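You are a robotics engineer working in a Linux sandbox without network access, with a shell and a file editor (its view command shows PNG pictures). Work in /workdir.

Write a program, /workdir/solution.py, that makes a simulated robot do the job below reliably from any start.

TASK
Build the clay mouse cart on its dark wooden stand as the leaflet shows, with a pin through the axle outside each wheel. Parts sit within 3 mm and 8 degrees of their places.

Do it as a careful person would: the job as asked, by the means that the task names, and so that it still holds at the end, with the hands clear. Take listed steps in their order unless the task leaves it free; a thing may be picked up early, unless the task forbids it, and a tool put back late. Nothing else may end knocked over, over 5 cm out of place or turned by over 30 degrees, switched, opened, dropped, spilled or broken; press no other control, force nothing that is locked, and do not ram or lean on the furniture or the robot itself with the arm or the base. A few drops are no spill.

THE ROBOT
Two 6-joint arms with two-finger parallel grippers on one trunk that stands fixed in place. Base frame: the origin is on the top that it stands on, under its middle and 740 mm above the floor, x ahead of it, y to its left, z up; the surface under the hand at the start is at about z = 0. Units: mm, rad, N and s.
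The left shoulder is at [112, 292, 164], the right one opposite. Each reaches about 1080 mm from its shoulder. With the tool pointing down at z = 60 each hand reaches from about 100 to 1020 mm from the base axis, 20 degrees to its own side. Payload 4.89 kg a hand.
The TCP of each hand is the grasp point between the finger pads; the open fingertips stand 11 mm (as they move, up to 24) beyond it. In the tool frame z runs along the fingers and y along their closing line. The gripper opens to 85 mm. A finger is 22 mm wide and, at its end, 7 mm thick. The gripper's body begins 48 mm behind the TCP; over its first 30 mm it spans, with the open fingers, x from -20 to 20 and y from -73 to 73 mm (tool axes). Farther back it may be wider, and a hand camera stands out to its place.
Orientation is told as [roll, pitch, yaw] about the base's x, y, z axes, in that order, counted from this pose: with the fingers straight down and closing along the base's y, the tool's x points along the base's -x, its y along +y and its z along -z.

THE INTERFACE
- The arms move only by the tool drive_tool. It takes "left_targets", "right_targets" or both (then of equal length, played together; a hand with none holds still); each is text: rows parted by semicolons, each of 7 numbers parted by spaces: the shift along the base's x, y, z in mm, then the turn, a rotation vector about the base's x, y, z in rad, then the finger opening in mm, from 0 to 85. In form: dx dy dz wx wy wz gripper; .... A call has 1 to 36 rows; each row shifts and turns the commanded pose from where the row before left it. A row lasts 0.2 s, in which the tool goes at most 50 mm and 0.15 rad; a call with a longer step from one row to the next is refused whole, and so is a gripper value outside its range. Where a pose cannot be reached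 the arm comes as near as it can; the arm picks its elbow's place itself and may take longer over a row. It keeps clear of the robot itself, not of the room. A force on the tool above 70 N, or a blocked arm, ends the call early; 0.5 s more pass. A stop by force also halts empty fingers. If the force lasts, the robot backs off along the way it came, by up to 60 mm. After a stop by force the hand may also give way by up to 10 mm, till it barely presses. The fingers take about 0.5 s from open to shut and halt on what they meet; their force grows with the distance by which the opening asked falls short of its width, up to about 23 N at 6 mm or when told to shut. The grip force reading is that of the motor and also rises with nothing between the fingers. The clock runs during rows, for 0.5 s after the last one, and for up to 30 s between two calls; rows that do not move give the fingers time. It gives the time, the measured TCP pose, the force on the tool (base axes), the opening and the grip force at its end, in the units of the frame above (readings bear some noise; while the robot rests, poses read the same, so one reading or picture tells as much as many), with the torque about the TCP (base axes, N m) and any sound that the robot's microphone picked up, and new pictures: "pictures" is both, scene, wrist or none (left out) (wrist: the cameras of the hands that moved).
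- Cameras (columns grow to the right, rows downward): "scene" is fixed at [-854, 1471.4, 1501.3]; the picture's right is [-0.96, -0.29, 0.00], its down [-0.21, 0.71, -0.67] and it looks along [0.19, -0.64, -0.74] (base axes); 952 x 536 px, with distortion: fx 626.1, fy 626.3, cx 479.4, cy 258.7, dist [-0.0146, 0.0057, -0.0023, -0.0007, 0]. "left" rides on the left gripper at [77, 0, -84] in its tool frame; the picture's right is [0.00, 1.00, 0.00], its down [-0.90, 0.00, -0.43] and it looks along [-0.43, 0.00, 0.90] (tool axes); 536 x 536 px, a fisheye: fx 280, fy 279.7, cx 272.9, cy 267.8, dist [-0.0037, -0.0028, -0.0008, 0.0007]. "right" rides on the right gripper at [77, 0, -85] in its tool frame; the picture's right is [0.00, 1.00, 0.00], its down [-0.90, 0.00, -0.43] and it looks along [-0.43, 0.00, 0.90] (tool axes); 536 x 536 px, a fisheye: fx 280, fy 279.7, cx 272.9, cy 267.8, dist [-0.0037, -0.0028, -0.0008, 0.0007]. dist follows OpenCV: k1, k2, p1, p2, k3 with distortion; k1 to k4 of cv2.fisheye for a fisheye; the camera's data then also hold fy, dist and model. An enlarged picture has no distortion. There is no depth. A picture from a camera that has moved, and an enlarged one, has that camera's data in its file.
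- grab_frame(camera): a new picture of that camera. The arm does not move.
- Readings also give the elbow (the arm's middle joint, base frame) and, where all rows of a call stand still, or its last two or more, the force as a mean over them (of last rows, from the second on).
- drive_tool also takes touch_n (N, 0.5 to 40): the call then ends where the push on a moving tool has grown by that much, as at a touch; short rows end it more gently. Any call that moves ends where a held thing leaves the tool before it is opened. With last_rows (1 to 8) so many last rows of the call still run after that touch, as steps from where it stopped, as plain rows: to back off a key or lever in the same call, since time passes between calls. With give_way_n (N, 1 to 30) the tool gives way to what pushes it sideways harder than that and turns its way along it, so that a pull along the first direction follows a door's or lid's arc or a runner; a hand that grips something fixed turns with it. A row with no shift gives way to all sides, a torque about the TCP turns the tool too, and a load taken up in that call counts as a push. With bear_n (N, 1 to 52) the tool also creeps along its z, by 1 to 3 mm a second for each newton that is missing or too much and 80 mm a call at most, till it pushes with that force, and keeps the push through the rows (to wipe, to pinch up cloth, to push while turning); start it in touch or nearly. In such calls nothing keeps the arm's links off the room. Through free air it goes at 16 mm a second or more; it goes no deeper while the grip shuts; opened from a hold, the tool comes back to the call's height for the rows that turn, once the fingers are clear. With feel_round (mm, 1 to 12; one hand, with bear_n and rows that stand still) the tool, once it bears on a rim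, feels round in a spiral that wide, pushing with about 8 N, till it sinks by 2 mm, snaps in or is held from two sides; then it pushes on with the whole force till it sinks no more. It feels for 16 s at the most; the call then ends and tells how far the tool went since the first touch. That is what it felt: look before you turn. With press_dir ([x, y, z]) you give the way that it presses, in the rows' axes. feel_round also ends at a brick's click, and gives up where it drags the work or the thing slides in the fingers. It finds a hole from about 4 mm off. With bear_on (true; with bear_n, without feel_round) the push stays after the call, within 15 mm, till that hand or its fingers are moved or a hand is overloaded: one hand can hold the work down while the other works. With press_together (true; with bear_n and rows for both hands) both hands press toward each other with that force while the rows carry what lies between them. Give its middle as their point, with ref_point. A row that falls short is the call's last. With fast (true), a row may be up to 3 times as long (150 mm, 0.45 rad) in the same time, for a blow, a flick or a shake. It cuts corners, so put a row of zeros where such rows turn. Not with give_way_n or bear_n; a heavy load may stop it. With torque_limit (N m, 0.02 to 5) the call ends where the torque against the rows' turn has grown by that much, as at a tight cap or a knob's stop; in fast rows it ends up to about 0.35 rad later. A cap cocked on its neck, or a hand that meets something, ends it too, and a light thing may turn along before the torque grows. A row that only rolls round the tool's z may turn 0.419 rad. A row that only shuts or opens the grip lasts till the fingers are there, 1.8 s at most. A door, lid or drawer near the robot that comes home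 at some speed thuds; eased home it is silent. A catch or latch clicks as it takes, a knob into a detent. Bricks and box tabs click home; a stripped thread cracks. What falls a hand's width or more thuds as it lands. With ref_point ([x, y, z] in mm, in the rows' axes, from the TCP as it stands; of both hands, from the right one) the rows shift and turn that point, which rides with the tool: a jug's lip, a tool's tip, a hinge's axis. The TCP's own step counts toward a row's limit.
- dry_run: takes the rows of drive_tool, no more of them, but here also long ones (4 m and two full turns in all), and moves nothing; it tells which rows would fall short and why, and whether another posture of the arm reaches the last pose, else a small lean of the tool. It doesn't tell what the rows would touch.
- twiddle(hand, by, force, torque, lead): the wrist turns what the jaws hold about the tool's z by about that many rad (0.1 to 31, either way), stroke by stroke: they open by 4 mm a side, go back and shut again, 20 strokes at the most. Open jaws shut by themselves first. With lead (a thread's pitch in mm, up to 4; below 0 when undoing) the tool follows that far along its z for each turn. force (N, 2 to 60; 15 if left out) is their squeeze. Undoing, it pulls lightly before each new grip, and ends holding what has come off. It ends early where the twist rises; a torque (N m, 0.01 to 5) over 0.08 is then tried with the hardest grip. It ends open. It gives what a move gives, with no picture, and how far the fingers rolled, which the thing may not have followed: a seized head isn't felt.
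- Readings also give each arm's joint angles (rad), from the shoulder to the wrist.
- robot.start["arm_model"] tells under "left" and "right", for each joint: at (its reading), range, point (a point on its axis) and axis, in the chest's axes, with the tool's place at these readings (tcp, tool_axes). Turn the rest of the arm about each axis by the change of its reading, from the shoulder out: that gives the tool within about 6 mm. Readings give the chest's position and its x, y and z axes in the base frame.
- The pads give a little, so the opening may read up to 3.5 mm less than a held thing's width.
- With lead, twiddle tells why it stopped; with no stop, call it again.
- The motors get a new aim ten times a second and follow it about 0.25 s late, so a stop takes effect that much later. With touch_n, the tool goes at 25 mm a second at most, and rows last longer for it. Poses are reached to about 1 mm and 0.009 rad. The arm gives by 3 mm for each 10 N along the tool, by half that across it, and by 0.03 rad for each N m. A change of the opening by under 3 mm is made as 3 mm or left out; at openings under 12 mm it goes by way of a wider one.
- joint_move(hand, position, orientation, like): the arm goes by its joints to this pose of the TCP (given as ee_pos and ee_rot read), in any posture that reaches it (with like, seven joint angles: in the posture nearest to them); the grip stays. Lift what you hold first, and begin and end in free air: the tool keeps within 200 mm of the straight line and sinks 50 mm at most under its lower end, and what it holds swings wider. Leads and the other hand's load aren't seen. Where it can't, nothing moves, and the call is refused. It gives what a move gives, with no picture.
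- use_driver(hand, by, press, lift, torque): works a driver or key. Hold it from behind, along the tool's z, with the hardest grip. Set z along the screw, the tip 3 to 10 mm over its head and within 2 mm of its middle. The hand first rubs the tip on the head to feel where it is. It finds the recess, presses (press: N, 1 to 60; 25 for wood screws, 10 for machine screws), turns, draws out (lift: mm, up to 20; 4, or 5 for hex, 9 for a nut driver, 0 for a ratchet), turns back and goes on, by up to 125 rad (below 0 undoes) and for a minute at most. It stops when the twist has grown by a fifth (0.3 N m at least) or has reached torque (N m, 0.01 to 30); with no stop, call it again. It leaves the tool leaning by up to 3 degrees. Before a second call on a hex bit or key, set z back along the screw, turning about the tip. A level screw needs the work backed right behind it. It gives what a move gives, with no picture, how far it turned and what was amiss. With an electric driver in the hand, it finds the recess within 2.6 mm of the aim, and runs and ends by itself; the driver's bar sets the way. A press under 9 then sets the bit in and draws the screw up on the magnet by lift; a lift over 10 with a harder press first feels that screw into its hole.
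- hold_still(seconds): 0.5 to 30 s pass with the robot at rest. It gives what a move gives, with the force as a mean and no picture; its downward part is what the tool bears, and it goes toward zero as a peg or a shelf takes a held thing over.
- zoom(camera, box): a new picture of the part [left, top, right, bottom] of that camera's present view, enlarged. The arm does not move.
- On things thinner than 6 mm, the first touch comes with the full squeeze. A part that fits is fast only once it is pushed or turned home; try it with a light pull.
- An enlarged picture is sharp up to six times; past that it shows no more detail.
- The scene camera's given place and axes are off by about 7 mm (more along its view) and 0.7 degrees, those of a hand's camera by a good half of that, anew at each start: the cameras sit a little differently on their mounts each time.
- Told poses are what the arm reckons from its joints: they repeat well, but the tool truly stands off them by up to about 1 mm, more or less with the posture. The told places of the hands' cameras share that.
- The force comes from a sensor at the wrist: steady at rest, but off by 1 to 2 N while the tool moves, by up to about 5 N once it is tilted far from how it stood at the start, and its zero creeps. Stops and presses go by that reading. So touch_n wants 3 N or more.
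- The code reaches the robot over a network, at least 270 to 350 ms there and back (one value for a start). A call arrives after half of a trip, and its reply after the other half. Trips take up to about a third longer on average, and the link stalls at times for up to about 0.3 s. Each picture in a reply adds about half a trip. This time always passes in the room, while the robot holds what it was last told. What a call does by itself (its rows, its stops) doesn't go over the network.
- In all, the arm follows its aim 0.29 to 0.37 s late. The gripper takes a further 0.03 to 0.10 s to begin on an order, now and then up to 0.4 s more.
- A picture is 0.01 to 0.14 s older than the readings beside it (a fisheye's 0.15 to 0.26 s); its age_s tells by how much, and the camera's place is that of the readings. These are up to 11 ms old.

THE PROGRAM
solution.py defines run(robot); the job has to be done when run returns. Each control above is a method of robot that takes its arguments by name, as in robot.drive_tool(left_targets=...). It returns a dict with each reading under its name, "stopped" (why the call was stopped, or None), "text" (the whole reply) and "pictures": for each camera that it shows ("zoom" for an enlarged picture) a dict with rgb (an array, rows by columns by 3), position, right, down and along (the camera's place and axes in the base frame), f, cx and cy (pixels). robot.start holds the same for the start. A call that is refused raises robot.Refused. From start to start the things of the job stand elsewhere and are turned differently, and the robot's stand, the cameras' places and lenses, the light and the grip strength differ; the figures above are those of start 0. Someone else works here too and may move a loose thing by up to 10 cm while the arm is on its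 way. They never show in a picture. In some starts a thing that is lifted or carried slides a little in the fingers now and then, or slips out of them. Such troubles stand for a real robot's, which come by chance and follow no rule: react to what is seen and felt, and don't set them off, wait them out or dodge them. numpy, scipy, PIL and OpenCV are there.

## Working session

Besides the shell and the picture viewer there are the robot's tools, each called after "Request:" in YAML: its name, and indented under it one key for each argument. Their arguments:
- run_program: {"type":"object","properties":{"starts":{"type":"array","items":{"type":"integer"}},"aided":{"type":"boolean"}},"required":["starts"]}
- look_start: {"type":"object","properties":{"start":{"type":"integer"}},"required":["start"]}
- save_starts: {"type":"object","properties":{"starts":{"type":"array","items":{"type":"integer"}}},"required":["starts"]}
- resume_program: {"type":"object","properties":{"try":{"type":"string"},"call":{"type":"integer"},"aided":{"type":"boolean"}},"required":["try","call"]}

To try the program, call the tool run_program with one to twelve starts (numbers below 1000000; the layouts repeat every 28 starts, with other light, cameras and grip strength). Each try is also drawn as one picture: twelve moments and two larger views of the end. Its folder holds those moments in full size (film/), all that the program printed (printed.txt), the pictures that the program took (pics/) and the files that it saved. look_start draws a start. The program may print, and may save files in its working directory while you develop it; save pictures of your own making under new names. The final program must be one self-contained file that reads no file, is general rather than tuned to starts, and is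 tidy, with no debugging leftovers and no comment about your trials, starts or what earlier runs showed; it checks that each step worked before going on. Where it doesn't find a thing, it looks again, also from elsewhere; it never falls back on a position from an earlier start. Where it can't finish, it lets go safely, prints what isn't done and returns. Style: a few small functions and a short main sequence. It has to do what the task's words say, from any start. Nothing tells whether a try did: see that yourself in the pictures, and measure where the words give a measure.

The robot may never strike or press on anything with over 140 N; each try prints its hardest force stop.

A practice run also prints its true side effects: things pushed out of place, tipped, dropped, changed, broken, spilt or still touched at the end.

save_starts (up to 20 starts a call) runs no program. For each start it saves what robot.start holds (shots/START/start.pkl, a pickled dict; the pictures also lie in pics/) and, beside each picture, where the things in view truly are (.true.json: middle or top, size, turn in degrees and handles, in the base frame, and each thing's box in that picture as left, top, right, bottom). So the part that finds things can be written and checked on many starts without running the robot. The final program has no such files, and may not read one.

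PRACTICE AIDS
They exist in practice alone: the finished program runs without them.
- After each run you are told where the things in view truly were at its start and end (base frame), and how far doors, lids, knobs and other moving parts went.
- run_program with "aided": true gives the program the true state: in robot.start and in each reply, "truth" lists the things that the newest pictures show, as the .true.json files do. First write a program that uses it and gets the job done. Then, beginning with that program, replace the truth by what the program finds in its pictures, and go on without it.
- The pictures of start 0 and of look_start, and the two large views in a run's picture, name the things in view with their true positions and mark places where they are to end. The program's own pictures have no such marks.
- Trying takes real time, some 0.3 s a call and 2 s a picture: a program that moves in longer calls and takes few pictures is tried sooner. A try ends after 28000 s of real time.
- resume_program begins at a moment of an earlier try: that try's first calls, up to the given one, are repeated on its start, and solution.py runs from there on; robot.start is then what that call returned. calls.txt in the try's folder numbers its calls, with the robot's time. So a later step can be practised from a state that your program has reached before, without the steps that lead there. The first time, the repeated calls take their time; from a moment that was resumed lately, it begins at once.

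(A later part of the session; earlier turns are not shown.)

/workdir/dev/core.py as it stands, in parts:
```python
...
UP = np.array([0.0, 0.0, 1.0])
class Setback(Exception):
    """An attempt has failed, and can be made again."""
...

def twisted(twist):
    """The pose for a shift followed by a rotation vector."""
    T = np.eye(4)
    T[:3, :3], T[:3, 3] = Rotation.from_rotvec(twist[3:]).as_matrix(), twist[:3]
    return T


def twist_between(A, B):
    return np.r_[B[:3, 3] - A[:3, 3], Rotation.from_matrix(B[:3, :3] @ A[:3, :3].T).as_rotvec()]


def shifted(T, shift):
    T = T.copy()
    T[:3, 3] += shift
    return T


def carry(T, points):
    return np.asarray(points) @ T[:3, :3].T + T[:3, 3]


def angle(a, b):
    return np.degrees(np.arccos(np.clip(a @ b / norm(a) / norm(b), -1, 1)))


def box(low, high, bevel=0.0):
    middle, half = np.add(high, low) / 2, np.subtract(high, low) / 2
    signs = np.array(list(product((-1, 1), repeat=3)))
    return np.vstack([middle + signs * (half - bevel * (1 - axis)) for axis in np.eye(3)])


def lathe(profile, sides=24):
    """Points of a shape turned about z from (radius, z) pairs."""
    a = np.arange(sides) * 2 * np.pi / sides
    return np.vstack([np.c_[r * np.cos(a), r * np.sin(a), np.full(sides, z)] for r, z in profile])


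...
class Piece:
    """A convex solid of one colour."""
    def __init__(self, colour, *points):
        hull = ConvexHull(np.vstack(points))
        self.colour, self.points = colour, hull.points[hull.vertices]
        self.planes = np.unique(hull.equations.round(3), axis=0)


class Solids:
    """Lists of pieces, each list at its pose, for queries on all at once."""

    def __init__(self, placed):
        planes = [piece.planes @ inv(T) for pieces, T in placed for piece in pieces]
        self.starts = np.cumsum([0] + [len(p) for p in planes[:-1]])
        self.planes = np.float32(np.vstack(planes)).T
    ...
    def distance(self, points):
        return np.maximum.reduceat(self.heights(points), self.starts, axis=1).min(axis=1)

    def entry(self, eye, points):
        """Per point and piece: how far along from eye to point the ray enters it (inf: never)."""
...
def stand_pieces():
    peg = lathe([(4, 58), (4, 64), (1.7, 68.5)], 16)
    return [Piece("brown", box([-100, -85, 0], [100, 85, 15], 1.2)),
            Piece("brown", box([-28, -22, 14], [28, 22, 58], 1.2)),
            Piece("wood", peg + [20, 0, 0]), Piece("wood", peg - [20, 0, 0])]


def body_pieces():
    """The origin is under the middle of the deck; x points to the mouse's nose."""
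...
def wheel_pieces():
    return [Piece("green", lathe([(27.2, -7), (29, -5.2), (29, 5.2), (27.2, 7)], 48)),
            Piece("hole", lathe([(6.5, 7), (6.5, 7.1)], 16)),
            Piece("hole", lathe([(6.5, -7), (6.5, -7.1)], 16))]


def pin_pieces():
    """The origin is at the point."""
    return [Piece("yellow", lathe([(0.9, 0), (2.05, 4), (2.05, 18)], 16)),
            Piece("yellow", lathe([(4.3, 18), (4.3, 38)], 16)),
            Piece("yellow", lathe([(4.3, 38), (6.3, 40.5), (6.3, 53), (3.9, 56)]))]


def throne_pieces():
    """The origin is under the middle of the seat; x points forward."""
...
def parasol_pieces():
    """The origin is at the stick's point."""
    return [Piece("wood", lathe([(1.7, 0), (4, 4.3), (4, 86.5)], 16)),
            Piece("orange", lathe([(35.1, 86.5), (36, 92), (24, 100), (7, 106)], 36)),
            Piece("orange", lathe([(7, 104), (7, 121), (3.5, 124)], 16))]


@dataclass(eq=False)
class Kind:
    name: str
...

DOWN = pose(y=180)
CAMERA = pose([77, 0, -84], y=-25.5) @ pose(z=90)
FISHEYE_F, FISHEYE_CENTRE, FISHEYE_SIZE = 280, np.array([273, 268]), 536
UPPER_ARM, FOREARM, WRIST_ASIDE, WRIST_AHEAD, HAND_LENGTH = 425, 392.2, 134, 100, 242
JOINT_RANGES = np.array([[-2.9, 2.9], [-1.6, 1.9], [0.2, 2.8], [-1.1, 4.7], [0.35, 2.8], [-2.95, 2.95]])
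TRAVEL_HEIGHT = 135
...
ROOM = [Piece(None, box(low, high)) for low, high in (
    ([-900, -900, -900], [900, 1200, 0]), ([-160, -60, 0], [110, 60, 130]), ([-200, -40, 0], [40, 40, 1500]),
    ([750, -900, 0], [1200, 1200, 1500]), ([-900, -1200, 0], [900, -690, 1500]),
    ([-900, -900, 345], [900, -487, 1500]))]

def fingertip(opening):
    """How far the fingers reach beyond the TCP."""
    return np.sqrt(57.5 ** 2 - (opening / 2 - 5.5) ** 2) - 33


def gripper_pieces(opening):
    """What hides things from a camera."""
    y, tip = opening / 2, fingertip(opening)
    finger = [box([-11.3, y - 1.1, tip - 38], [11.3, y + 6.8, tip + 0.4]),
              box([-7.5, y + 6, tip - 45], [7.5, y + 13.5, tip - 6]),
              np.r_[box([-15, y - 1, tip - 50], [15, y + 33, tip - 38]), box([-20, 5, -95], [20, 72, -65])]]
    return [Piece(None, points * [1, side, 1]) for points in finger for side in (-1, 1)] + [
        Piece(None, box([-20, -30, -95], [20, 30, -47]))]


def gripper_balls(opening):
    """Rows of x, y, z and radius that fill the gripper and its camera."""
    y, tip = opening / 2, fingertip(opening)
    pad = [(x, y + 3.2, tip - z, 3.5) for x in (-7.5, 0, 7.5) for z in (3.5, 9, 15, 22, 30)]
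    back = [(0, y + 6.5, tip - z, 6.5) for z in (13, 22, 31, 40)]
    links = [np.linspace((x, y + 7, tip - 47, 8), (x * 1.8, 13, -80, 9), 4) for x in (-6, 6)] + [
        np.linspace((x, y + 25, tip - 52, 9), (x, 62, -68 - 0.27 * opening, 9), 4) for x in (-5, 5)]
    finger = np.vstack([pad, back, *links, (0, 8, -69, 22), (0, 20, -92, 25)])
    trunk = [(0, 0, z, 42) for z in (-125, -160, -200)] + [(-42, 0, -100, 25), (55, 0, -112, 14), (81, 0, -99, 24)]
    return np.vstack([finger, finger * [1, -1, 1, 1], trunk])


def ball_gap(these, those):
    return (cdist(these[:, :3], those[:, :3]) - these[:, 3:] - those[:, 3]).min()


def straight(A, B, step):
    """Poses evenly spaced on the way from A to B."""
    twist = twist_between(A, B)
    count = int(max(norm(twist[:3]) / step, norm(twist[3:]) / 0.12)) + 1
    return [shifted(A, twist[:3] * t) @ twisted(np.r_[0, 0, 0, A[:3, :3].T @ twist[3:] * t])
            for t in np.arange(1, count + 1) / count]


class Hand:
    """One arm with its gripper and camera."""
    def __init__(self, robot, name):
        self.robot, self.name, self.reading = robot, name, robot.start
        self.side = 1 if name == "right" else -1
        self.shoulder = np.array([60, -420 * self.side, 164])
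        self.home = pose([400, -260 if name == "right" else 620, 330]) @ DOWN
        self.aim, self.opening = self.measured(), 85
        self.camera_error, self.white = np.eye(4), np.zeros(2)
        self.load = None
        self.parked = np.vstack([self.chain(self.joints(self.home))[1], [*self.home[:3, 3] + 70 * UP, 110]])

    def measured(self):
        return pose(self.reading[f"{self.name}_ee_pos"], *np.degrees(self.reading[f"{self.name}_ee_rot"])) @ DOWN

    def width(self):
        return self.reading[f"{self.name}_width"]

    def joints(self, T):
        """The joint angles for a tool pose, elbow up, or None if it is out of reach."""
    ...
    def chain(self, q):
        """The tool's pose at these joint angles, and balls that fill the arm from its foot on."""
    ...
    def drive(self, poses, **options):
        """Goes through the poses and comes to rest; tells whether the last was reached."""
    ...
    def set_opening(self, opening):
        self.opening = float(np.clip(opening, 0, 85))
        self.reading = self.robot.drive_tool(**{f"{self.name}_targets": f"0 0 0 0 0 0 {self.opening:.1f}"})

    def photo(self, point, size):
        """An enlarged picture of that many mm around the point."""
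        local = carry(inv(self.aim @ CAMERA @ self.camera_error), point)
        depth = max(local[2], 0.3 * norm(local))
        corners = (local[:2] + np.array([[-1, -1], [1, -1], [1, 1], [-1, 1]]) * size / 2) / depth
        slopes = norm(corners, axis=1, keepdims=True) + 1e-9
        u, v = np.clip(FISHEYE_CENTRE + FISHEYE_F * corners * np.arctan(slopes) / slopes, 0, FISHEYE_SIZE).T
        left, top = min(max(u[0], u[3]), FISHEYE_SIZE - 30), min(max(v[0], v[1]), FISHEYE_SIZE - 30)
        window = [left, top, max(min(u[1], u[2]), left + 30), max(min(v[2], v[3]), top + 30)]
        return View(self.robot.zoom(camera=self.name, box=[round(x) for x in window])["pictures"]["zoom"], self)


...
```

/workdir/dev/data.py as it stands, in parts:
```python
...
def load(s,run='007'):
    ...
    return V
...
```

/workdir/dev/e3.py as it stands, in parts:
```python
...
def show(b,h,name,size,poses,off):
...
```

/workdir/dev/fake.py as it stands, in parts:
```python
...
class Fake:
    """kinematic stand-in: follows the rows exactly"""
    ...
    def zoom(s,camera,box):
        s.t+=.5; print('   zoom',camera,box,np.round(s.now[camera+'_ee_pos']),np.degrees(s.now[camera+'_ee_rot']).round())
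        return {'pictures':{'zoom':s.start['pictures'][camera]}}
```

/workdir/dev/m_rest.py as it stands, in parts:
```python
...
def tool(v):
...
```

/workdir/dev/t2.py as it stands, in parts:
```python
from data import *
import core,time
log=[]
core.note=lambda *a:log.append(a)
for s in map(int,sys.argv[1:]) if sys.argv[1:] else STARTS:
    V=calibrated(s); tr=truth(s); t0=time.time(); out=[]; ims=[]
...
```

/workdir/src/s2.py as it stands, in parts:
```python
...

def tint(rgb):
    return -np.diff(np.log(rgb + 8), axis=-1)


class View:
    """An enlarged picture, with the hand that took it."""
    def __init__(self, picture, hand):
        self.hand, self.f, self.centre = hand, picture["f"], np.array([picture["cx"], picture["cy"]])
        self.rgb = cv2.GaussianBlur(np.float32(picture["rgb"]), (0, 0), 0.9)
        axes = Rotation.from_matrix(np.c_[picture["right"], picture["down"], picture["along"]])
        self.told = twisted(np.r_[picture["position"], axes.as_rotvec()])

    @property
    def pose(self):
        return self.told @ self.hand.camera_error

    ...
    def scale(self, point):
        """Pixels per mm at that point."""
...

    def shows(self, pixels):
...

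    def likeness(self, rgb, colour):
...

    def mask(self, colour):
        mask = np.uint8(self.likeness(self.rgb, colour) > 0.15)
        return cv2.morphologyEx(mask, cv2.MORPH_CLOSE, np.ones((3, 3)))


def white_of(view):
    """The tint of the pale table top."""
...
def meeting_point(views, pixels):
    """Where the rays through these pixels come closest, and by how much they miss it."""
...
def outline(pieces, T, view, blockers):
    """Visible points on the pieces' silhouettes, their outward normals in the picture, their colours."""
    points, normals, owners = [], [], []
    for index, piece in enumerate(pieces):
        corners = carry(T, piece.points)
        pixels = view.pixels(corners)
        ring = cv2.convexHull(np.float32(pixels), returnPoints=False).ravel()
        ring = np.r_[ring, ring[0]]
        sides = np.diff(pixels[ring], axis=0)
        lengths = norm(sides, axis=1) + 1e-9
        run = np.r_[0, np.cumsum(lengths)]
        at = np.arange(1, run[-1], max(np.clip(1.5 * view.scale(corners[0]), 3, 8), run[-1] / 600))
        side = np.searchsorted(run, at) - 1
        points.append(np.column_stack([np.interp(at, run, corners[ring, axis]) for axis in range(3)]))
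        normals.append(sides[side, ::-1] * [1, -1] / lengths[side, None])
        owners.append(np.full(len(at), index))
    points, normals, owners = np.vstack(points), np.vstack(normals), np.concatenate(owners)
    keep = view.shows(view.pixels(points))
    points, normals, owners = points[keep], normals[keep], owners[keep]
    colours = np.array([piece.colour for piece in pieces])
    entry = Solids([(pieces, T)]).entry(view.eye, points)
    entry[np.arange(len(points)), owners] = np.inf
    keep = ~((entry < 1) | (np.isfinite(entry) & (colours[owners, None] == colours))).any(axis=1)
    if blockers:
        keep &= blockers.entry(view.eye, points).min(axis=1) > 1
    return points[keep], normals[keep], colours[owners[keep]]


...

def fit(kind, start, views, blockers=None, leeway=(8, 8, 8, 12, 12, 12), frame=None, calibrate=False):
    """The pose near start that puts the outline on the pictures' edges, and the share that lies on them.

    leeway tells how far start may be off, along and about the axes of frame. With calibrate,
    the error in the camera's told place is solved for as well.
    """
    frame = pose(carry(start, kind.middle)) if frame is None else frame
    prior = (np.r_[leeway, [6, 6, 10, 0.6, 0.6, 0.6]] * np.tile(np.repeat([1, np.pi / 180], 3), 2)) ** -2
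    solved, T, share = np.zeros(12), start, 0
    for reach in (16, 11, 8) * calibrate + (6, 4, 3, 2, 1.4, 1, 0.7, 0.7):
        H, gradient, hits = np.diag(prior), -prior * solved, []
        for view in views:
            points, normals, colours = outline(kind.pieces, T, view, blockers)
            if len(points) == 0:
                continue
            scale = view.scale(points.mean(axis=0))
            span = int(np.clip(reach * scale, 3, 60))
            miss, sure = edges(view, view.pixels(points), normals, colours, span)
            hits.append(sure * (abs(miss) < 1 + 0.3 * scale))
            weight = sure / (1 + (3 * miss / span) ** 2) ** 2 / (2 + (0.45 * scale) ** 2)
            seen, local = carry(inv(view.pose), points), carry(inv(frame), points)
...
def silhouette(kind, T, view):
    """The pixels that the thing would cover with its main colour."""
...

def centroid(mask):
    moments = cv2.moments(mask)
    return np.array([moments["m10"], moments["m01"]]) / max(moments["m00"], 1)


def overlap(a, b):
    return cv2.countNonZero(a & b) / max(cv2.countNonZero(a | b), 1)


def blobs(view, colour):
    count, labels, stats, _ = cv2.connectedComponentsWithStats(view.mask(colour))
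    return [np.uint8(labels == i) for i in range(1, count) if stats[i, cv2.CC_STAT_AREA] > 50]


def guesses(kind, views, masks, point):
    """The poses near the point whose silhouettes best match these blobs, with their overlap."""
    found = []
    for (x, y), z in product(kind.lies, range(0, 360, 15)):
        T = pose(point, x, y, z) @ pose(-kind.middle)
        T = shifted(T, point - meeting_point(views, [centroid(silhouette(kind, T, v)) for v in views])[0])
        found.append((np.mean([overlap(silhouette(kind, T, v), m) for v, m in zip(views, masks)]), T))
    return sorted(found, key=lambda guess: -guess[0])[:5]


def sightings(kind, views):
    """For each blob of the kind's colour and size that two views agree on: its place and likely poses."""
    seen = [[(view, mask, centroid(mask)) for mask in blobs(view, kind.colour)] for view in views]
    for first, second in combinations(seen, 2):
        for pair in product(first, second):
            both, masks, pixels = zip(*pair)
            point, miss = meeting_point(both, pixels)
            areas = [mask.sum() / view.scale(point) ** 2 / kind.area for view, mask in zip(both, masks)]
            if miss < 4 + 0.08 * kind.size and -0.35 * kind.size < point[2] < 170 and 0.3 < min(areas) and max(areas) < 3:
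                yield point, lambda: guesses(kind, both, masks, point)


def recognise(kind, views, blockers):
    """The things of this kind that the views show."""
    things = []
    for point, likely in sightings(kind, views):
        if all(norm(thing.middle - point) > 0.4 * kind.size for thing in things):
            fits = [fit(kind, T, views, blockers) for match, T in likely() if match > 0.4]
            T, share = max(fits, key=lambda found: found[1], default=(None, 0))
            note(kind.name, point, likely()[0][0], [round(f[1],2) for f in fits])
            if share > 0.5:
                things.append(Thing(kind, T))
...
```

View /workdir/pics/s26.png

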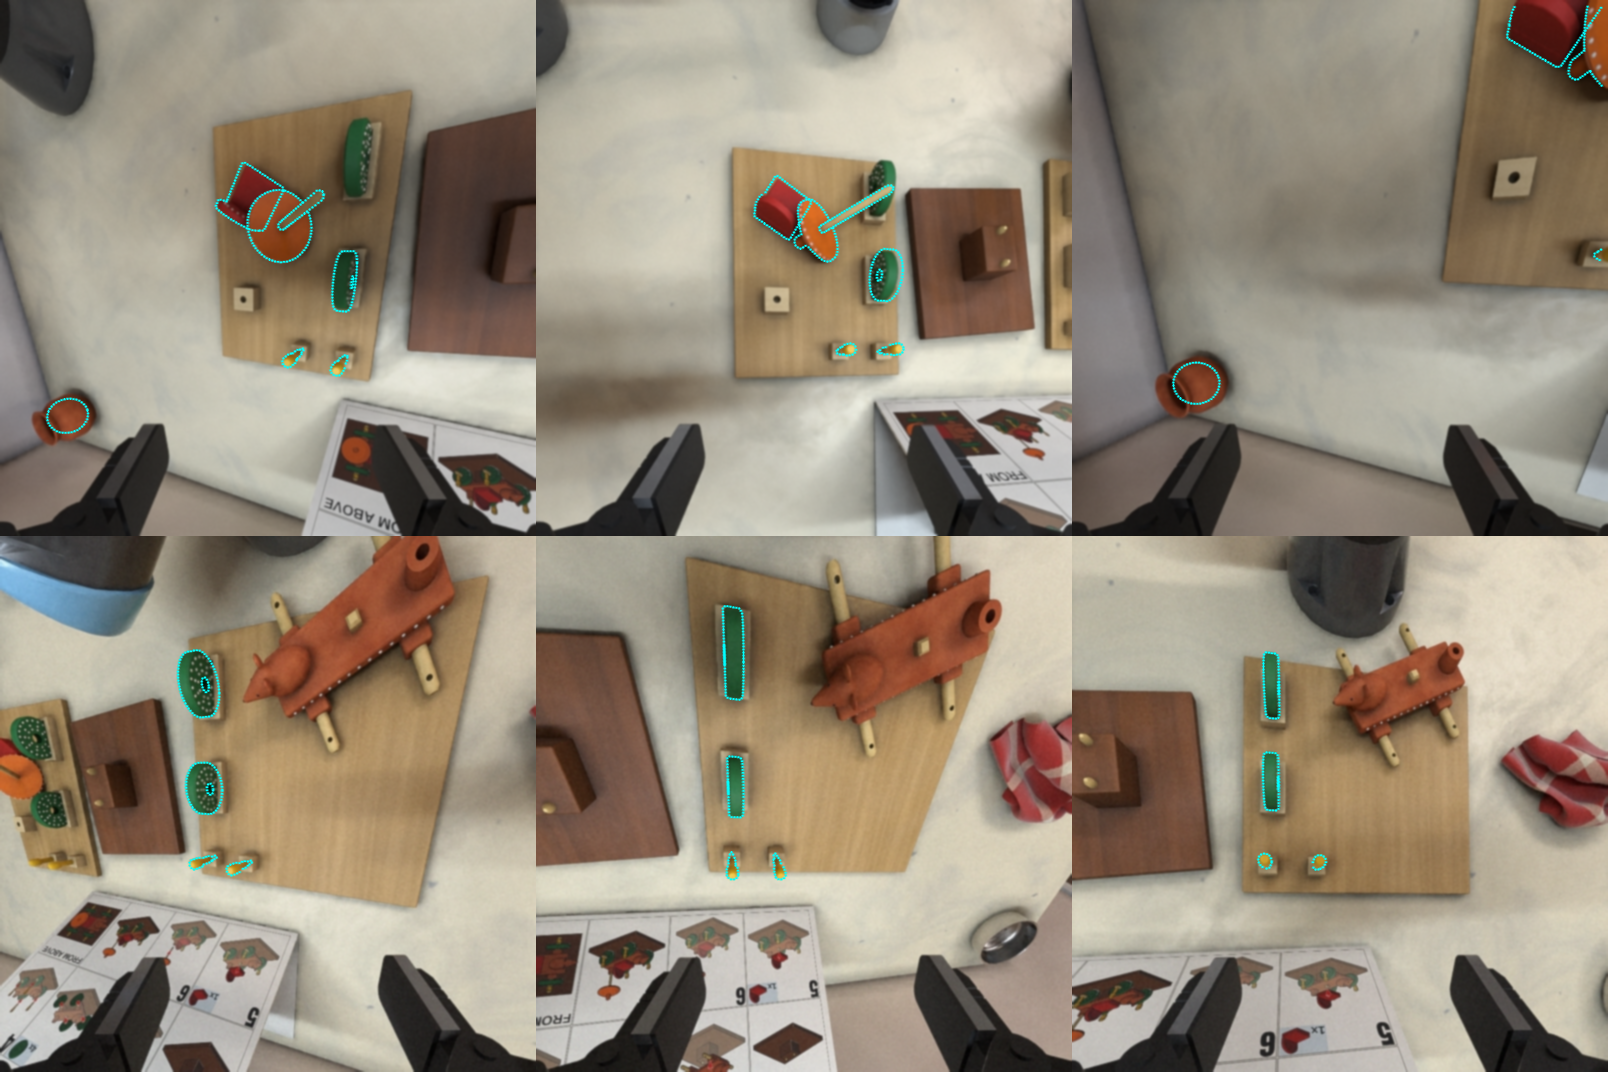

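```bash
cd /workdir; python - <<'E'
import re
s=open('src/s1.py').read()
i=s.index('@dataclass(eq=False)\nclass Kind')
s=s[:i]+'''def fingertip(opening):
    """How far the fingers reach beyond the TCP."""
    return np.sqrt(57.5 ** 2 - (opening / 2 - 5.5) ** 2) - 33


@dataclass(eq=False)
class Grip:
    pose: np.ndarray    # of the tool, in the part's frame
    width: float
    cost: float


def grips(frame, width, reach, tilts, cost=0):
    """Grips along the frame's y, tilted about it, with the fingertips that far past its origin."""
    return [Grip(frame @ pose(y=tilt) @ pose(z=side) @ DOWN @ pose([0, 0, reach - fingertip(width)]), width, cost)
            for tilt in tilts for side in (0, 180)]


@dataclass(eq=False)
class Kind:
    name: str
    count: int
    pieces: list
    colour: str
    area: float         # of its silhouette, roughly
    twins: list         # the turns that leave it looking the same
    rests: list         # the (x, y) turns in which it lies on a flat top
    leans: list         # other turns in which it may be found
    grips: list

    def __post_init__(self):
        self.points = np.vstack([piece.skin() for piece in self.pieces])
        self.middle = (self.points.min(axis=0) + self.points.max(axis=0)) / 2
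        self.size = 2 * norm(self.points - self.middle, axis=1).max()


@dataclass(eq=False)
class Thing:
    kind: Kind
    pose: np.ndarray

    @property
    def middle(self):
        return carry(self.pose, self.kind.middle)

    @property
    def points(self):
        return carry(self.pose, self.kind.points)

    @property
    def solid(self):
        return self.kind.pieces, self.pose


ROUND = [pose(z=z) for z in range(0, 360, 15)]
STAND = Kind("stand", 1, stand_pieces(), "brown", 34000, [pose()], [(0, 0)], [], [])
BODY = Kind("body", 1, body_pieces(), "clay", 9000, [pose()], [(0, 0)], [(150, 0), (-150, 0), (180, 0)],
            grips(pose([8, 0, 6]), 55.4, 10, (0, 15, -15, 30, -30))
            + grips(pose([-10, 0, 6]), 55.4, 10, (0, 15, -15, 30, -30), cost=1))
WHEEL = Kind("wheel", 4, wheel_pieces(), "green", 1600, ROUND + [T @ pose(x=180) for T in ROUND],
             [(0, 0), (0, 90)], [(0, 25), (0, 65)],
             grips(pose(x=90), 14, -13, [0]) + grips(pose(), 58, 7, (75, 90), cost=2)
             + grips(pose([0, 0, -5]), 58, -9, (35, 45), cost=3))
PIN = Kind("pin", 4, pin_pieces(), "yellow", 300, ROUND, [(0, 85)], [(0, 0), (0, 55), (0, 115)],
           grips(pose([0, 0, 44]), 12.6, 0, [0]) + grips(pose([0, 0, 44]), 12.6, -2, [20], cost=1)
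           + grips(pose([0, 0, 39]), 12.6, -4, (35, 45, 55), cost=2))
THRONE = Kind("throne", 1, throne_pieces(), "red", 2800, [pose()], [(0, 0), (0, -90), (90, 0), (-90, 0)],
              [(0, 20), (0, -20), (20, 0), (-20, 0), (0, 140)],
              grips(pose([-21, 0, 40], z=90), 6.9, 8, (0, 20, -20, 45, -45, 90, -90))
              + grips(pose([-5, 0, 10]), 50, 4, (0, 20, -20, 45, -45, 90, -90, 135, -135, 180), cost=1))
PARASOL = Kind("parasol", 1, parasol_pieces(), "orange", 2500, ROUND, [(0, 68), (0, 135)],
               [(0, 0), (0, 90), (0, 112), (0, 157)],
               grips(pose([0, 0, 116]), 14, 4, (0, 15, 30, 45, 60))
               + grips(pose([0, 0, 52]), 8, 8, (70, 80, 90, 100, 112, 124, 135, 150), cost=1))
KINDS = [STAND, BODY, WHEEL, PIN, THRONE, PARASOL]


@dataclass(eq=False)
class Slot:
    """Where a part belongs on its base, and the shift that takes it off there."""
    name: str
    kind: Kind
    base: Kind
    pose: np.ndarray
    way_out: np.ndarray


AXLE_ENDS = {"rear left": (-1, 1), "front left": (1, 1), "rear right": (-1, -1), "front right": (1, -1)}
SLOTS = [Slot("body", BODY, STAND, pose([0, 0, 58]), 10.5 * UP),
         *[Slot(f"{name} wheel", WHEEL, BODY, pose([46 * x, 49.4 * y, -8.5], x=90), np.array([0, 34.6 * y, 0]))
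           for name, (x, y) in AXLE_ENDS.items()],
         *[Slot(f"{name} pin", PIN, BODY, pose([46 * x, 65.4 * y, -20.5]), 18 * UP)
           for name, (x, y) in AXLE_ENDS.items()],
         Slot("throne", THRONE, BODY, pose([-8.2, 0, 12]), 10 * UP),
         Slot("parasol", PARASOL, BODY, pose([-60, 0, 12.3]), 20 * UP)]
'''
s=s.replace('''        self.planes = np.unique(hull.equations.round(3), axis=0)
''','''        self.planes = np.unique(hull.equations.round(3), axis=0)
        self.faces = hull.points[hull.simplices]

    def skin(self):
        """Points along its edges, a few mm apart."""
        points = np.linspace(self.faces, np.roll(self.faces, 1, axis=1), 30).reshape(-1, 3)
        points = np.vstack([self.points, points])
        return points[np.unique(np.round(points / 5), axis=0, return_index=True)[1]]
''')
s=s.replace('''def twisted(twist):''','''DOWN = pose(y=180)


def twisted(twist):''')
open('src/s1.py','w').write(s)

s=open('src/s3.py').read()
s=s.replace('DOWN = pose(y=180)\n','')
s=re.sub(r'def fingertip.*?\n\n\n','',s,count=1,flags=re.S)
s=s.replace('''        self.camera_error, self.white = np.eye(4), np.zeros(2)
''','''        self.mounts, self.camera_error, self.white = [], np.eye(4), np.zeros(2)
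''')
s=s.replace('''        return View(self.robot.zoom(camera=self.name, box=[round(x) for x in window])["pictures"]["zoom"], self)
''','''        view = View(self.robot.zoom(camera=self.name, box=[round(x) for x in window])["pictures"]["zoom"], self)
        self.mounts.append(twist_between(CAMERA, inv(self.measured()) @ view.told))
        mount = np.mean(self.mounts, axis=0)
        view.tool = view.told @ inv(moved(CAMERA, mount))
        view.gripper = gripper_pieces(self.width()), view.tool
        return view
''')
s=s.replace('''    return [shifted(A, twist[:3] * t) @ twisted(np.r_[0, 0, 0, A[:3, :3].T @ twist[3:] * t])
            for t in np.arange(1, count + 1) / count]
''','''    return [moved(A, twist * t) for t in np.arange(1, count + 1) / count]
''')
open('src/s3.py','w').write(s)
s=open('src/s1.py').read()
s=s.replace('''def carry(T, points):''','''def moved(T, twist):
    """T shifted, and turned about its own origin: the reverse of twist_between."""
    return shifted(twisted(np.r_[0, 0, 0, twist[3:]]) @ shifted(T, -T[:3, 3]), T[:3, 3] + twist[:3])


def carry(T, points):''')
open('src/s1.py','w').write(s)

s=open('src/s2.py').read()
s=s.replace('''        self.told = twisted(np.r_[picture["position"], axes.as_rotvec()])
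''','''        self.told = twisted(np.r_[picture["position"], axes.as_rotvec()])
        self.tool = self.gripper = None
        slopes = (np.indices(self.rgb.shape[:2]).T - self.centre) / self.f
        self.weights = np.float32(1 + (slopes ** 2).sum(axis=2)) ** -2
''')
s=s.replace('''    def mask(self, colour):
        mask = np.uint8(self.likeness(self.rgb, colour) > 0.15)
        return cv2.morphologyEx(mask, cv2.MORPH_CLOSE, np.ones((3, 3)))
''','''    def blobs(self, colour):
        mask = cv2.morphologyEx(np.uint8(self.likeness(self.rgb, colour) > 0.15), cv2.MORPH_OPEN, np.ones((3, 3)))
        count, labels, stats, _ = cv2.connectedComponentsWithStats(
            cv2.morphologyEx(mask, cv2.MORPH_CLOSE, np.ones((9, 9))))
        return [np.uint8(labels == i) for i in range(1, count) if stats[i, cv2.CC_STAT_AREA] > 60]

    def centroid(self, mask):
        """The pixel of the mean ray through the mask."""
        moments = cv2.moments(mask * self.weights)
        return np.array([moments["m10"], moments["m01"]]) / max(moments["m00"], 1)
''')
s=s.replace('''    if blockers:
        keep &= blockers.entry(view.eye, points).min(axis=1) > 1
''','''    keep &= blockers.entry(view.eye, points).min(axis=1) > 1
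''')
s=s.replace('def fit(kind, start, views, blockers=None, leeway','def fit(kind, start, views, others, leeway')
s=s.replace('''    solved, T, share = np.zeros(12), start, 0
''','''    blockers = [Solids([view.gripper, *others]) for view in views]
    solved, T, share = np.zeros(12), start, 0
''')
s=s.replace('''        for view in views:
            points, normals, colours = outline(kind.pieces, T, view, blockers)''','''        for view, blocker in zip(views, blockers):
            points, normals, colours = outline(kind.pieces, T, view, blocker)''')
i=s.index('def centroid(mask):')
s=s[:i]+'''def overlap(a, b):
    return cv2.countNonZero(a & b) / max(cv2.countNonZero(a | b), 1)


def sightings(kind, views):
    """The points where two views agree on a blob of the kind's colour and size, with those views and blobs."""
    seen = [[(view, mask, view.centroid(mask)) for mask in view.blobs(kind.colour)] for view in views]
    found = []
    for first, second in combinations(seen, 2):
        for both, masks, pixels in (zip(*pair) for pair in product(first, second)):
            point, miss = meeting_point(both, pixels)
            areas = [mask.sum() / view.scale(point) ** 2 / kind.area for view, mask in zip(both, masks)]
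            if miss < 4 + 0.12 * kind.size and -0.2 * kind.size < point[2] < 200 and 0.3 < min(areas) < max(areas) < 3:
                found.append((miss, point, both, masks))
    return [sighting[1:] for sighting in sorted(found, key=lambda sighting: sighting[0])]


def guesses(kind, point, views, masks):
    """The poses near the point whose silhouettes best match these blobs."""
    found = []
    for (x, y), z in product(kind.rests + kind.leans, range(0, 360, 15)):
        T = pose(point, x, y, z) @ pose(-kind.middle)
        T = shifted(T, point - meeting_point(views, [v.centroid(silhouette(kind, T, v)) for v in views])[0])
        match = np.mean([overlap(silhouette(kind, T, v), mask) for v, mask in zip(views, masks)])
        if match > 0.35 and all(abs(match - other) > 1e-3 for other, _ in found):
            found.append((match, T))
    return [T for _, T in sorted(found, key=lambda guess: -guess[0])[:6]]


def recognise(kind, views, known, others):
    """Things of this kind in the views, apart from the known ones; the surest first."""
    found = []
    for point, both, masks in sightings(kind, views):
        taken = known + [thing for share, thing in found if share > SURE]
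        if all(norm(thing.middle - point) > 0.3 * kind.size for thing in taken):
            for start in guesses(kind, point, both, masks):
                T, share = fit(kind, start, views, others)
                found.append((share, Thing(kind, T)))
    things = []
    for share, thing in sorted(found, key=lambda pair: -pair[0]):
        if all(norm(thing.middle - other.middle) > 0.3 * kind.size for other in known + things):
            note('seen', kind.name, thing.middle.round(1), round(angle(thing.pose[:3, 2], UP)), round(share, 2)) #DBG
            things += [thing] * int(share > LIKELY)
    return things


def leaflet_print(views):
    """Points of the leaflet's print that both views show."""
    sift = cv2.SIFT_create(contrastThreshold=0.02)
    found = [sift.detectAndCompute(cv2.cvtColor(np.uint8(v.rgb), cv2.COLOR_RGB2GRAY), None) for v in views]
    points = []
    for best, next_best in cv2.BFMatcher().knnMatch(found[0][1], found[1][1], k=2):
        pixels = np.array([found[0][0][best.queryIdx].pt, found[1][0][best.trainIdx].pt])
        point, miss = meeting_point(views, pixels)
        if best.distance < 0.85 * next_best.distance and miss < 1.5 and 15 < point[2] < 280:
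            points.append(point)
    return np.reshape(points, (-1, 3))


def leaflet_tent(points):
    """The folded leaflet as a solid whose front holds most of these points, or None."""
    half_length, half_depth, height = 210, 96, 265
    ridges = [(carry(pose(z=-turn), points) @ [1, 0, -half_depth / height] + half_depth, turn)
              for turn in np.arange(-30, 30, 0.5)]
    on_front, x, turn = max(((abs(ridge - x) < 4, x, turn) for ridge, turn in ridges for x in ridge),
                            key=lambda plane: plane[0].sum(), default=(np.zeros(0), 0, 0))
    if on_front.sum() < 25:
        return None
    along = np.sort(carry(pose(z=-turn), points[on_front])[:, 1])
    ends = along[-2] - 2 * half_length, along[1] + 2 * half_length
    corners = [(x + dx, y, z) for y in ends for dx, z in ((-half_depth - 2, 0), (0, height + 5), (half_depth, 0))]
    return [Piece(None, np.array(corners))], pose(z=turn)
'''
s=s.replace('''

def tint(rgb):''','''LIKELY, SURE = 0.6, 0.8     # shares of an outline that lie on edges


def tint(rgb):''')
open('src/s2.py','w').write(s)
E
cat > src/s4.py <<'E'

# ---------------------------------------------------------------------------- the bench

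SIGHT_LINES = [pose(z=z) @ pose(y=-lean) @ pose(z=-z) for lean in (24, 36, 10) for z in range(30, 390, 40)]


class Bench:
    """The hands, and what they have seen standing on the table."""

    def __init__(self, robot):
        self.hands = self.right, self.left = Hand(robot, "right"), Hand(robot, "left")
        self.room, self.leaflet, self.racks = (ROOM, pose()), (BEYOND_SIGHT, pose()), []
        self.things, self.views = [], []

    def other(self, hand):
        return self.left if hand is self.right else self.right

    def all(self, kind):
        return [thing for thing in self.things if thing.kind is kind]

    def around(self, *but):
        return [self.room, self.leaflet, *self.racks] + [thing.solid for thing in self.things if thing not in but]

    def clearance(self, hand, T, solids, opening):
        """The least gap between the arm at that tool pose and anything else, itself included."""
        q = hand.joints(T)
        if q is None:
            return -np.inf
        arm, gripper = hand.chain(q)[1], gripper_balls(opening)
        gripper[:, :3] = carry(T, gripper[:, :3])
        balls = np.vstack([gripper, arm[5:]])
        spare = np.where(norm(balls[:, :3] - T[:3, 3], axis=1) > 100, 6, 0)
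        return min((solids.distance(balls[:, :3]) - balls[:, 3] - spare).min(),
                   ball_gap(gripper, arm[:22]), ball_gap(balls, self.other(hand).parked) - 10)

    def route(self, hand, goal):
        """Tool poses that lead up, over everything and down to the goal, or None."""
        solids = Solids(self.around())
        held = np.zeros((0, 3)) if hand.load is None else hand.load.points[::4]
        opening = hand.width()

        def gap(T):
            return min(self.clearance(hand, T, solids, opening), solids.distance(carry(T, held)).min(initial=99))

        def raised(T, height):
            lowest = carry(T, np.vstack([gripper_balls(opening)[:, :3], held]))[:, 2].min()
            lifts = np.linspace(max(height - lowest, 0), 0, 5)
            ways = ([0, 0, 1], [-0.5, 0, 1], [0, 0.5, 1], [0, -0.5, 1])
            return next((U for U in (shifted(T, h * np.array(way)) for h in lifts for way in ways)
                         if gap(U) > 12 and all(gap(V) > min(gap(T) - 1, 8) for V in straight(T, U, 15))), T)

        for height, via in product((TRAVEL_HEIGHT, 2 * TRAVEL_HEIGHT), ([], [hand.home])):
            stops = [raised(hand.aim, height), *via, raised(goal, height)]
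            needed = min(10, gap(stops[0]) - 1, gap(stops[-1]) - 1)
            swings = list(map(hand.swing, stops, stops[1:]))
            if all(swings) and all(gap(T) > needed for swing in swings for T in swing):
                return straight(hand.aim, stops[0], 30) + sum(swings, []) + straight(stops[-1], goal, 30)

    def park(self, hand):
        if not np.allclose(hand.aim, hand.home):
            self.move(hand, hand.home)

    def move(self, hand, goal):
        route = self.route(hand, goal)
        if route is None or not hand.drive(route):
            raise Setback(f"the {hand.name} hand did not get through")

    def travel(self, hand, goal):
        self.park(self.other(hand))
        self.move(hand, goal)

    def outlooks(self, hand, point, distance, count, headings):
        """Tool poses from which the camera sees the point from well apart."""
        solids, screen, found = Solids(self.around()), Solids([self.leaflet]), []
        for heading in headings[:count]:
            def rank(line):
                return -min([angle(line[:3, 2], other[:3, 2]) for other, _ in found] + [36])
            for line, turn in ((line, turn) for line in sorted(SIGHT_LINES, key=rank) for turn in (0, 45, -45, 90, -90)):
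                eye = carry(pose(point) @ line, distance * UP)
                T = moved(pose(eye, y=8.5, z=heading + turn), twist_between(pose(), line) / 2) @ DOWN @ pose(-CAMERA[:3, 3])
                if (rank(line) < -15 and screen.entry(eye, [point + 30 * UP]).min() > 1
                        and self.clearance(hand, T, solids, 85) > 15):
                    found.append((line, T))
                    break
        return [T for _, T in found]

    def look(self, hand, point, size, headings=(0, 0, 0)):
        """Pictures of that many mm around the point, one for each heading of the tool."""
        views = []
        for T in self.outlooks(hand, point, 120 + size / 2, len(headings), headings):
            if hand.opening < 85:
                self.move(hand, shifted(hand.aim, 30 * UP))
                hand.set_opening(85)
            self.travel(hand, T)
            views.append(hand.photo(point, size))
        self.views += views
        return views
E
cat > dev/dbg.py <<'E'


import pickle, time as _time
_log = []
def note(*a):
    with np.printoptions(precision=2, suppress=True, linewidth=200):
        print(*a, flush=True)
E
cat > mk.sh <<'E'
#!/bin/bash
# mk.sh [test script]: builds dev/core.py and solution.py
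cd /workdir
cat src/s[1-9].py dev/dbg.py > dev/core.py
cat dev/core.py $1 > solution.py
E
chmod +x mk.sh; grep -n "ROOM" -A4 src/s3.py | head; cat tr.py | head -20
```

```text
11:ROOM = [Piece(None, box(low, high)) for low, high in (
12-    ([-900, -900, -900], [900, 1200, 0]), ([-160, -60, 0], [110, 60, 130]), ([-200, -40, 0], [40, 40, 1500]),
13-    ([750, -900, 0], [1200, 1200, 1500]), ([-900, -1200, 0], [900, -690, 1500]),
14-    ([-900, -900, 345], [900, -487, 1500]))]
15-
import json,pickle
def truth(s):
    seen={}
    for c in ['right','left','scene']:
        for t in json.load(open(f'/workdir/shots/{s}/pics/000_{c}.true.json'))['things']:
            seen[(t['name'],tuple(t['centre']))]=t
    return [t for k,t in sorted(seen.items())]
```

```bash
cd /workdir; python - <<'E'
s=open('src/s3.py').read()
s=s.replace('([750, -900, 0], [1200, 1200, 1500])','([700, -900, 0], [1200, 1200, 1500])')
s=s.replace('''    ([-900, -900, 345], [900, -487, 1500]))]
''','''    ([-900, -900, 345], [900, -487, 1500]))]
UNSEEN = [Piece(None, box([520, -200, 0], [900, 500, 280]))]    # kept out of till the leaflet is found
''')
open('src/s3.py','w').write(s)
s=open('src/s2.py').read()
s=s.replace('''    def blobs(self, colour):''','''    def pale(self, pixels):
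        """Whether these pixels look like the bare table."""
        rgb = self.rgb[tuple(np.clip(np.int32(pixels), 0, len(self.rgb) - 1).T[::-1])]
        return (norm(tint(rgb) - self.hand.white, axis=1) < 0.16) & (rgb.min(axis=1) > 80)

    def blobs(self, colour):''')
open('src/s2.py','w').write(s)
s=open('src/s1.py').read()
s=s.replace('''def fingertip(opening):''','''def rack_under(thing):
    """What holds a wheel or a pin that stands upright on a board, or None."""
    (x, y, z), axis = thing.middle, thing.pose[:3, 2]
    if thing.kind is WHEEL and abs(axis[2]) < 0.3 and 36 < z < 47:
        return [Piece(None, box([-14, -31, 0], [14, 31, 26]))], pose([x, y, 0], z=np.degrees(np.arctan2(*axis[1::-1])))
    if thing.kind is PIN and axis[2] > 0.9 and 36 < z < 48:
        return [Piece(None, lathe([(14, 0), (14, 32)], 12))], pose([x, y, 0])


def fingertip(opening):''')
open('src/s1.py','w').write(s)
E
cat > src/s4.py <<'E'


# ---------------------------------------------------------------------------- the bench

SIGHT_LINES = [pose(z=z) @ pose(y=-lean) @ pose(z=-z) for lean in (24, 36, 10) for z in range(30, 390, 40)]
REGIONS = [(350, 140), (370, -100), (350, 380), (480, -290), (250, -260), (540, -120), (220, 440), (480, 520),
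           (190, 80), (330, 620), (590, -420)]
BOARD_TOP = 12


class Bench:
    """The hands, and what they have seen on the table."""

    def __init__(self, robot):
        self.hands = self.right, self.left = Hand(robot, "right"), Hand(robot, "left")
        self.leaflet, self.racks, self.things, self.views = (UNSEEN, pose()), [], [], []
        self.regions = [np.array([x, y, 30]) for x, y in REGIONS]

    def other(self, hand):
        return self.left if hand is self.right else self.right

    def nearer_hand(self, point):
        return self.right if point[1] < 190 else self.left

    def known(self, kind):
        return [thing for thing in self.things if thing.kind is kind]

    def around(self, *but):
        return [(ROOM, pose()), self.leaflet, *self.racks] + [t.solid for t in self.things if t not in but]

    def clearance(self, hand, T, solids, opening):
        """The least gap between the arm at that tool pose and anything else, itself included."""
        q = hand.joints(T)
        if q is None:
            return -np.inf
        arm, gripper = hand.chain(q)[1], gripper_balls(opening)
        gripper[:, :3] = carry(T, gripper[:, :3])
        balls = np.vstack([gripper, arm[5:]])
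        spare = np.where(norm(balls[:, :3] - T[:3, 3], axis=1) > 100, 6, 0)
        return min((solids.distance(balls[:, :3]) - balls[:, 3] - spare).min(),
                   ball_gap(gripper, arm[:22]), ball_gap(balls, self.other(hand).parked) - 10)

    def route(self, hand, goal):
        """Tool poses that lead up, over everything and down to the goal, or None."""
        solids, opening = Solids(self.around()), hand.width()
        held = np.zeros((0, 3)) if hand.load is None else hand.load.points[::4]

        def gap(T):
            return min(self.clearance(hand, T, solids, opening), solids.distance(carry(T, held)).min(initial=99))

        def raised(T, height):
            lift = max(height - carry(T, np.vstack([gripper_balls(opening)[:, :3], held]))[:, 2].min(), 0)
            ways = np.array([UP, [-0.5, 0, 1], [0, 0.5, 1], [0, -0.5, 1]])
            tops = (shifted(T, lift * part * way) for part in (1, 0.75, 0.5, 0.25) for way in ways)
            return next((top for top in tops if all(gap(U) > min(gap(T) - 1, 6) for U in straight(T, top, 15))), T)

        for height, via in product((TRAVEL_HEIGHT, 2 * TRAVEL_HEIGHT), ([], [hand.home])):
            stops = [raised(hand.aim, height), *via, raised(goal, height)]
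            needed = min(10, gap(stops[0]) - 1, gap(stops[-1]) - 1)
            swings = list(map(hand.swing, stops, stops[1:]))
            if all(swings) and all(gap(T) > needed for swing in swings for T in swing):
                return straight(hand.aim, stops[0], 30) + sum(swings, []) + straight(stops[-1], goal, 30)

    def move(self, hand, goal):
        route = self.route(hand, goal)
        if route is None or not hand.drive(route):
            raise Setback(f"the {hand.name} hand did not get through")

    def park(self, hand):
        if not np.allclose(hand.aim, hand.home):
            self.move(hand, hand.home)

    def travel(self, hand, goal):
        self.park(self.other(hand))
        self.move(hand, goal)

    def outlook(self, hand, point, distance, heading, taken):
        """A tool pose from which the camera sees the point along a line well apart from those taken."""
        def apart(line):
            return min([angle(line[:3, 2], view.eye - point) for view in taken] + [38])

        solids, screen = Solids(self.around()), Solids([self.leaflet])
        for line, turn in product(sorted(SIGHT_LINES, key=apart, reverse=True), (0, 45, -45, 90, -90)):
            eye = point + distance * line[:3, 2]
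            T = moved(pose(eye, y=8.5, z=heading + turn), twist_between(pose(), line) / 2) @ DOWN @ pose(-CAMERA[:3, 3])
            in_sight = self.leaflet[0] is UNSEEN or screen.entry(eye, [point + 30 * UP]).min() > 1
            if apart(line) > 12 and in_sight and self.clearance(hand, T, solids, 85) > 12:
                return T

    def look(self, hand, point, size, headings=(0, 0, 0)):
        """Pictures of that many mm around the point, one for each heading of the tool."""
        views = []
        for heading in headings:
            T = self.outlook(hand, point, 135 + size / 2, heading, views)
            if T is not None:
                self.travel(hand, T)
                if hand.opening < 85:
                    hand.set_opening(85)
                views.append(hand.photo(point, size))
        self.views += views
        return views

    def calibrate(self, hand):
        """Finds the stand and, from it, how the hand's camera truly sits."""
        for point in [stand.middle for stand in self.known(STAND)] + self.regions:
            views = self.look(hand, point, 400, headings=(0, 90, -90, 0))
            hand.white = white_of(views[0])
            for start in (T for sighting in sightings(STAND, views) for T in guesses(STAND, *sighting)[:1]):
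                hand.camera_error = pose()
                start = start if start[0, 0] < 0 else start @ pose(z=180)
                T, share = fit(STAND, shifted(start, (1 - start[2, 3]) * UP), views, [],
                               leeway=(10, 10, 1, 0.05, 0.05, 10), calibrate=True)
                note('calibrate', hand.name, len(views), euler(T), euler(hand.camera_error), round(share, 2)) #DBG
                if share > SURE:
                    self.things = [Thing(STAND, T)]
                    return
        raise Setback("the stand is not in sight")

    def find_leaflet(self, hand):
        stand = self.known(STAND)[0].middle
        for back in (0, 60, 120):
            views = []
            for aside in (-70, 70):
                self.travel(hand, pose([min(stand[0] + 70, 440) - back, stand[1] + aside, 370], y=-22) @ DOWN)
                views.append(hand.photo(carry(hand.aim @ CAMERA, [0, -60, 300]), 520))
            self.views += views #DBG
            tent = leaflet_tent(leaflet_print(views))
            if tent:
                note('leaflet', carry(tent[1], tent[0][0].points).round().tolist()) #DBG
                self.leaflet = tent
                return

    def track(self, thing, views, **options):
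        """Fits a thing anew; tells whether it is still there."""
        T, share = fit(thing.kind, thing.pose, views, self.sight_blockers(thing, views), **options)
        note('  track', thing.kind.name, euler(T), 'by', twist_between(thing.pose, T)[:3], round(share, 2)) #DBG
        if share > LIKELY:
            thing.pose = T
        return share > LIKELY

    def sight_blockers(self, thing, views):
        load = views[0].hand.load
        held = [] if load is None else [(load.kind.pieces, views[0].tool @ load.pose)]
        return self.around(thing)[1:] + held

    def forget(self, thing):
        self.things.remove(thing)
        self.regions.insert(0, np.r_[thing.middle[:2], 30])

    def scan(self, hand, point, size):
        """Brings up to date what is known of the things around the point."""
        views = self.look(hand, point, size)
        for thing in list(self.things):
            showing = [view for view in views if view.shows(view.pixels(thing.points)).mean() > 0.6]
            if len(showing) > 1 and not self.track(thing, showing, leeway=(4, 4, 4, 8, 8, 8)):
                self.forget(thing)
        for kind in KINDS:
            missing = kind.count - len(self.known(kind))
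            if missing:
                self.things += recognise(kind, views, self.known(kind), self.around()[1:])[:missing]
        for rack in filter(None, map(rack_under, self.things)):
            self.racks = [old for old in self.racks if norm(old[1][:3, 3] - rack[1][:3, 3]) > 15] + [rack]

    def search(self):
        """Scans the region that is next in turn."""
        point = self.regions.pop(0)
        self.regions.append(point)
        self.scan(self.nearer_hand(point), point, 420)

    def bare(self, points):
        """Whether most pictures show bare table at every one of the points."""
        votes = sum(view.shows(view.pixels(points)) * (view.pale(view.pixels(points)) - 0.5) for view in self.views)
        return (votes > 0).all()
E
cat >> dev/dbg.py <<'E'
def euler(T): return np.r_[T[:3,3],Rotation.from_matrix(T[:3,:3]).as_euler('xyz',degrees=True)].round(1)
E
cat > dev/t_collect.py <<'E'

def run(robot):
    import io,contextlib
    init=View.__init__
    def keep(self,picture,hand):
        init(self,picture,hand); self.raw=picture
    View.__init__=keep
    b=Bench(robot); groups=[]
    look=b.look
    def rec(hand,point,size,*a,**k):
        vs=look(hand,point,size,*a,**k); groups.append((hand.name,point,size,[(v.raw,v.tool) for v in vs])); return vs
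    b.look=rec
    try:
        b.calibrate(b.right); b.find_leaflet(b.right)
        groups.append(('right','leaflet',0,[(v.raw,v.tool) for v in b.views[-2:]]))
        b.regions.pop(0)
        b.search()
        def near(hand,kinds):
            for k in kinds:
                for t in [t for t in b.known(k) if b.nearer_hand(t.middle) is hand][:1]:
                    b.scan(hand,t.middle,150+k.size*.6)
        if not b.known(PARASOL): b.regions.insert(0,b.regions.pop(1)); b.search()
        near(b.right,[PARASOL,THRONE,WHEEL,PIN])
        th=b.things; b.calibrate(b.left); b.things=th
        b.search(); near(b.left,[BODY])
    except Setback as e: print('SETBACK',e,b.right.reading['text'][:200])
    pickle.dump(dict(groups=groups,cal={h.name:(h.camera_error,h.white) for h in b.hands},leaflet=(b.leaflet[0][0].points,b.leaflet[1]),things=[(t.kind.name,t.pose) for t in b.things]),open('data.pkl','wb'))
    for i in range(40): print()
    print(len(b.things),max(h.reading['time'] for h in b.hands))
E
./mk.sh dev/t_collect.py; cd dev; cat > t0.py <<'E'
from core import *
from fake import Fake
import time
for s in (0,15):
    b=Bench(Fake(s)); t=time.time()
    print(len(b.look(b.right,b.regions[0],400,(0,90,-90,0))))
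    b.things=[Thing(STAND,pose([346,103,1],z=185))]
    b.find_leaflet(b.right)
    b.leaflet=leaflet_tent(np.array([[640-96+z*96/265,y,z] for y in range(-60,300,20) for z in (50,100,200)]))
    for p in b.regions: print(p,len(b.look(b.nearer_hand(p),p,420)))
    print(time.time()-t,b.right.robot.t)
E
python t0.py | cut -c1-110 | head -70
```

```text
   zoom right [158, 110, 428, 381] [312.  81. 255.] [ 6. -2.  0.]
   zoom right [170, 103, 438, 371] [362. 230. 252.] [   9.    1. -179.]
   zoom right [112, 107, 381, 376] [426. 166. 254.] [ -8.  -1. -91.]
   zoom right [112, 107, 381, 376] [426. 166. 254.] [ -8.  -1. -91.]
4
   zoom right [107, 63, 439, 410] [416.  33. 370.] [  0. -22.  -0.]
   zoom right [107, 63, 439, 410] [416. 173. 370.] [  0. -22.  -0.]
leaflet [[410.0, -211.0, 0.0], [505.0, -190.0, 270.0], [599.0, -169.0, 0.0], [299.0, 289.0, 0.0], [394.0, 310.
   zoom right [156, 109, 430, 383] [308.  79. 264.] [ 6. -2.  0.]
   zoom right [100, 82, 366, 349] [473. 187. 254.] [-12.   7. -47.]
   zoom right [100, 82, 366, 349] [473. 187. 254.] [-12.   7. -47.]
[350 140  30] 3Traceback (most recent call last):
  File "/workdir/dev/t0.py", line 10, in <module>
    for p in b.regions: print(p,len(b.look(b.nearer_hand(p),p,420)))
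                                    ~~~~~~^^^^^^^^^^^^^^^^^^^^^^^^
  File "/workdir/dev/core.py", line 782, in look
    self.travel(hand, T)
    ~~~~~~~~~~~^^^^^^^^^
  File "/workdir/dev/core.py", line 761, in travel
    self.move(hand, goal)
    ~~~~~~~~~^^^^^^^^^^^^
  File "/workdir/dev/core.py", line 753, in move
    raise Setback(f"the {hand.name} hand did not get through")
core.Setback: the right hand did not get through
```

```bash
cd /workdir/dev; python - <<'E'
s=open('fake.py').read()
i=s.index('        return {\'pictures\'')
s=s[:i]+'''        import core
        T=core.pose(s.now[camera+'_ee_pos'],*np.degrees(s.now[camera+'_ee_rot']))@core.DOWN@core.CAMERA
        return {'pictures':{'zoom':dict(s.start['pictures'][camera],rgb=np.zeros((64,64,3)),position=T[:3,3],right=T[:3,0],down=T[:3,1],along=T[:3,2])}}
'''
open('fake.py','w').write(s)
E
sed -i '/find_leaflet/d' t0.py; python t0.py 2>&1 | cut -c1-110 | head -60
```

```text
   zoom right [158, 110, 428, 381] [312.  81. 255.] [ 6. -2.  0.]
   zoom right [148, 113, 419, 386] [407. 126. 256.] [  3.  -3. 135.]
   zoom right [137, 112, 409, 389] [350. 194. 257.] [ -0.  -4. -90.]
   zoom right [171, 127, 445, 395] [227. 124. 227.] [ 10.  -6. -45.]
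4
   zoom right [156, 109, 430, 383] [308.  79. 264.] [ 6. -2.  0.]
   zoom right [162, 43, 424, 308] [517.  80. 241.] [ 6. 19.  1.]
   zoom right [101, 79, 366, 346] [414. 261. 253.] [-12.   8.  -2.]
[350 140  30] 3
Traceback (most recent call last):
  File "/workdir/dev/t0.py", line 9, in <module>
    for p in b.regions: print(p,len(b.look(b.nearer_hand(p),p,420)))
                                    ~~~~~~^^^^^^^^^^^^^^^^^^^^^^^^
  File "/workdir/dev/core.py", line 782, in look
    self.travel(hand, T)
    ~~~~~~~~~~~^^^^^^^^^
  File "/workdir/dev/core.py", line 761, in travel
    self.move(hand, goal)
    ~~~~~~~~~^^^^^^^^^^^^
  File "/workdir/dev/core.py", line 753, in move
    raise Setback(f"the {hand.name} hand did not get through")
core.Setback: the right hand did not get through
```

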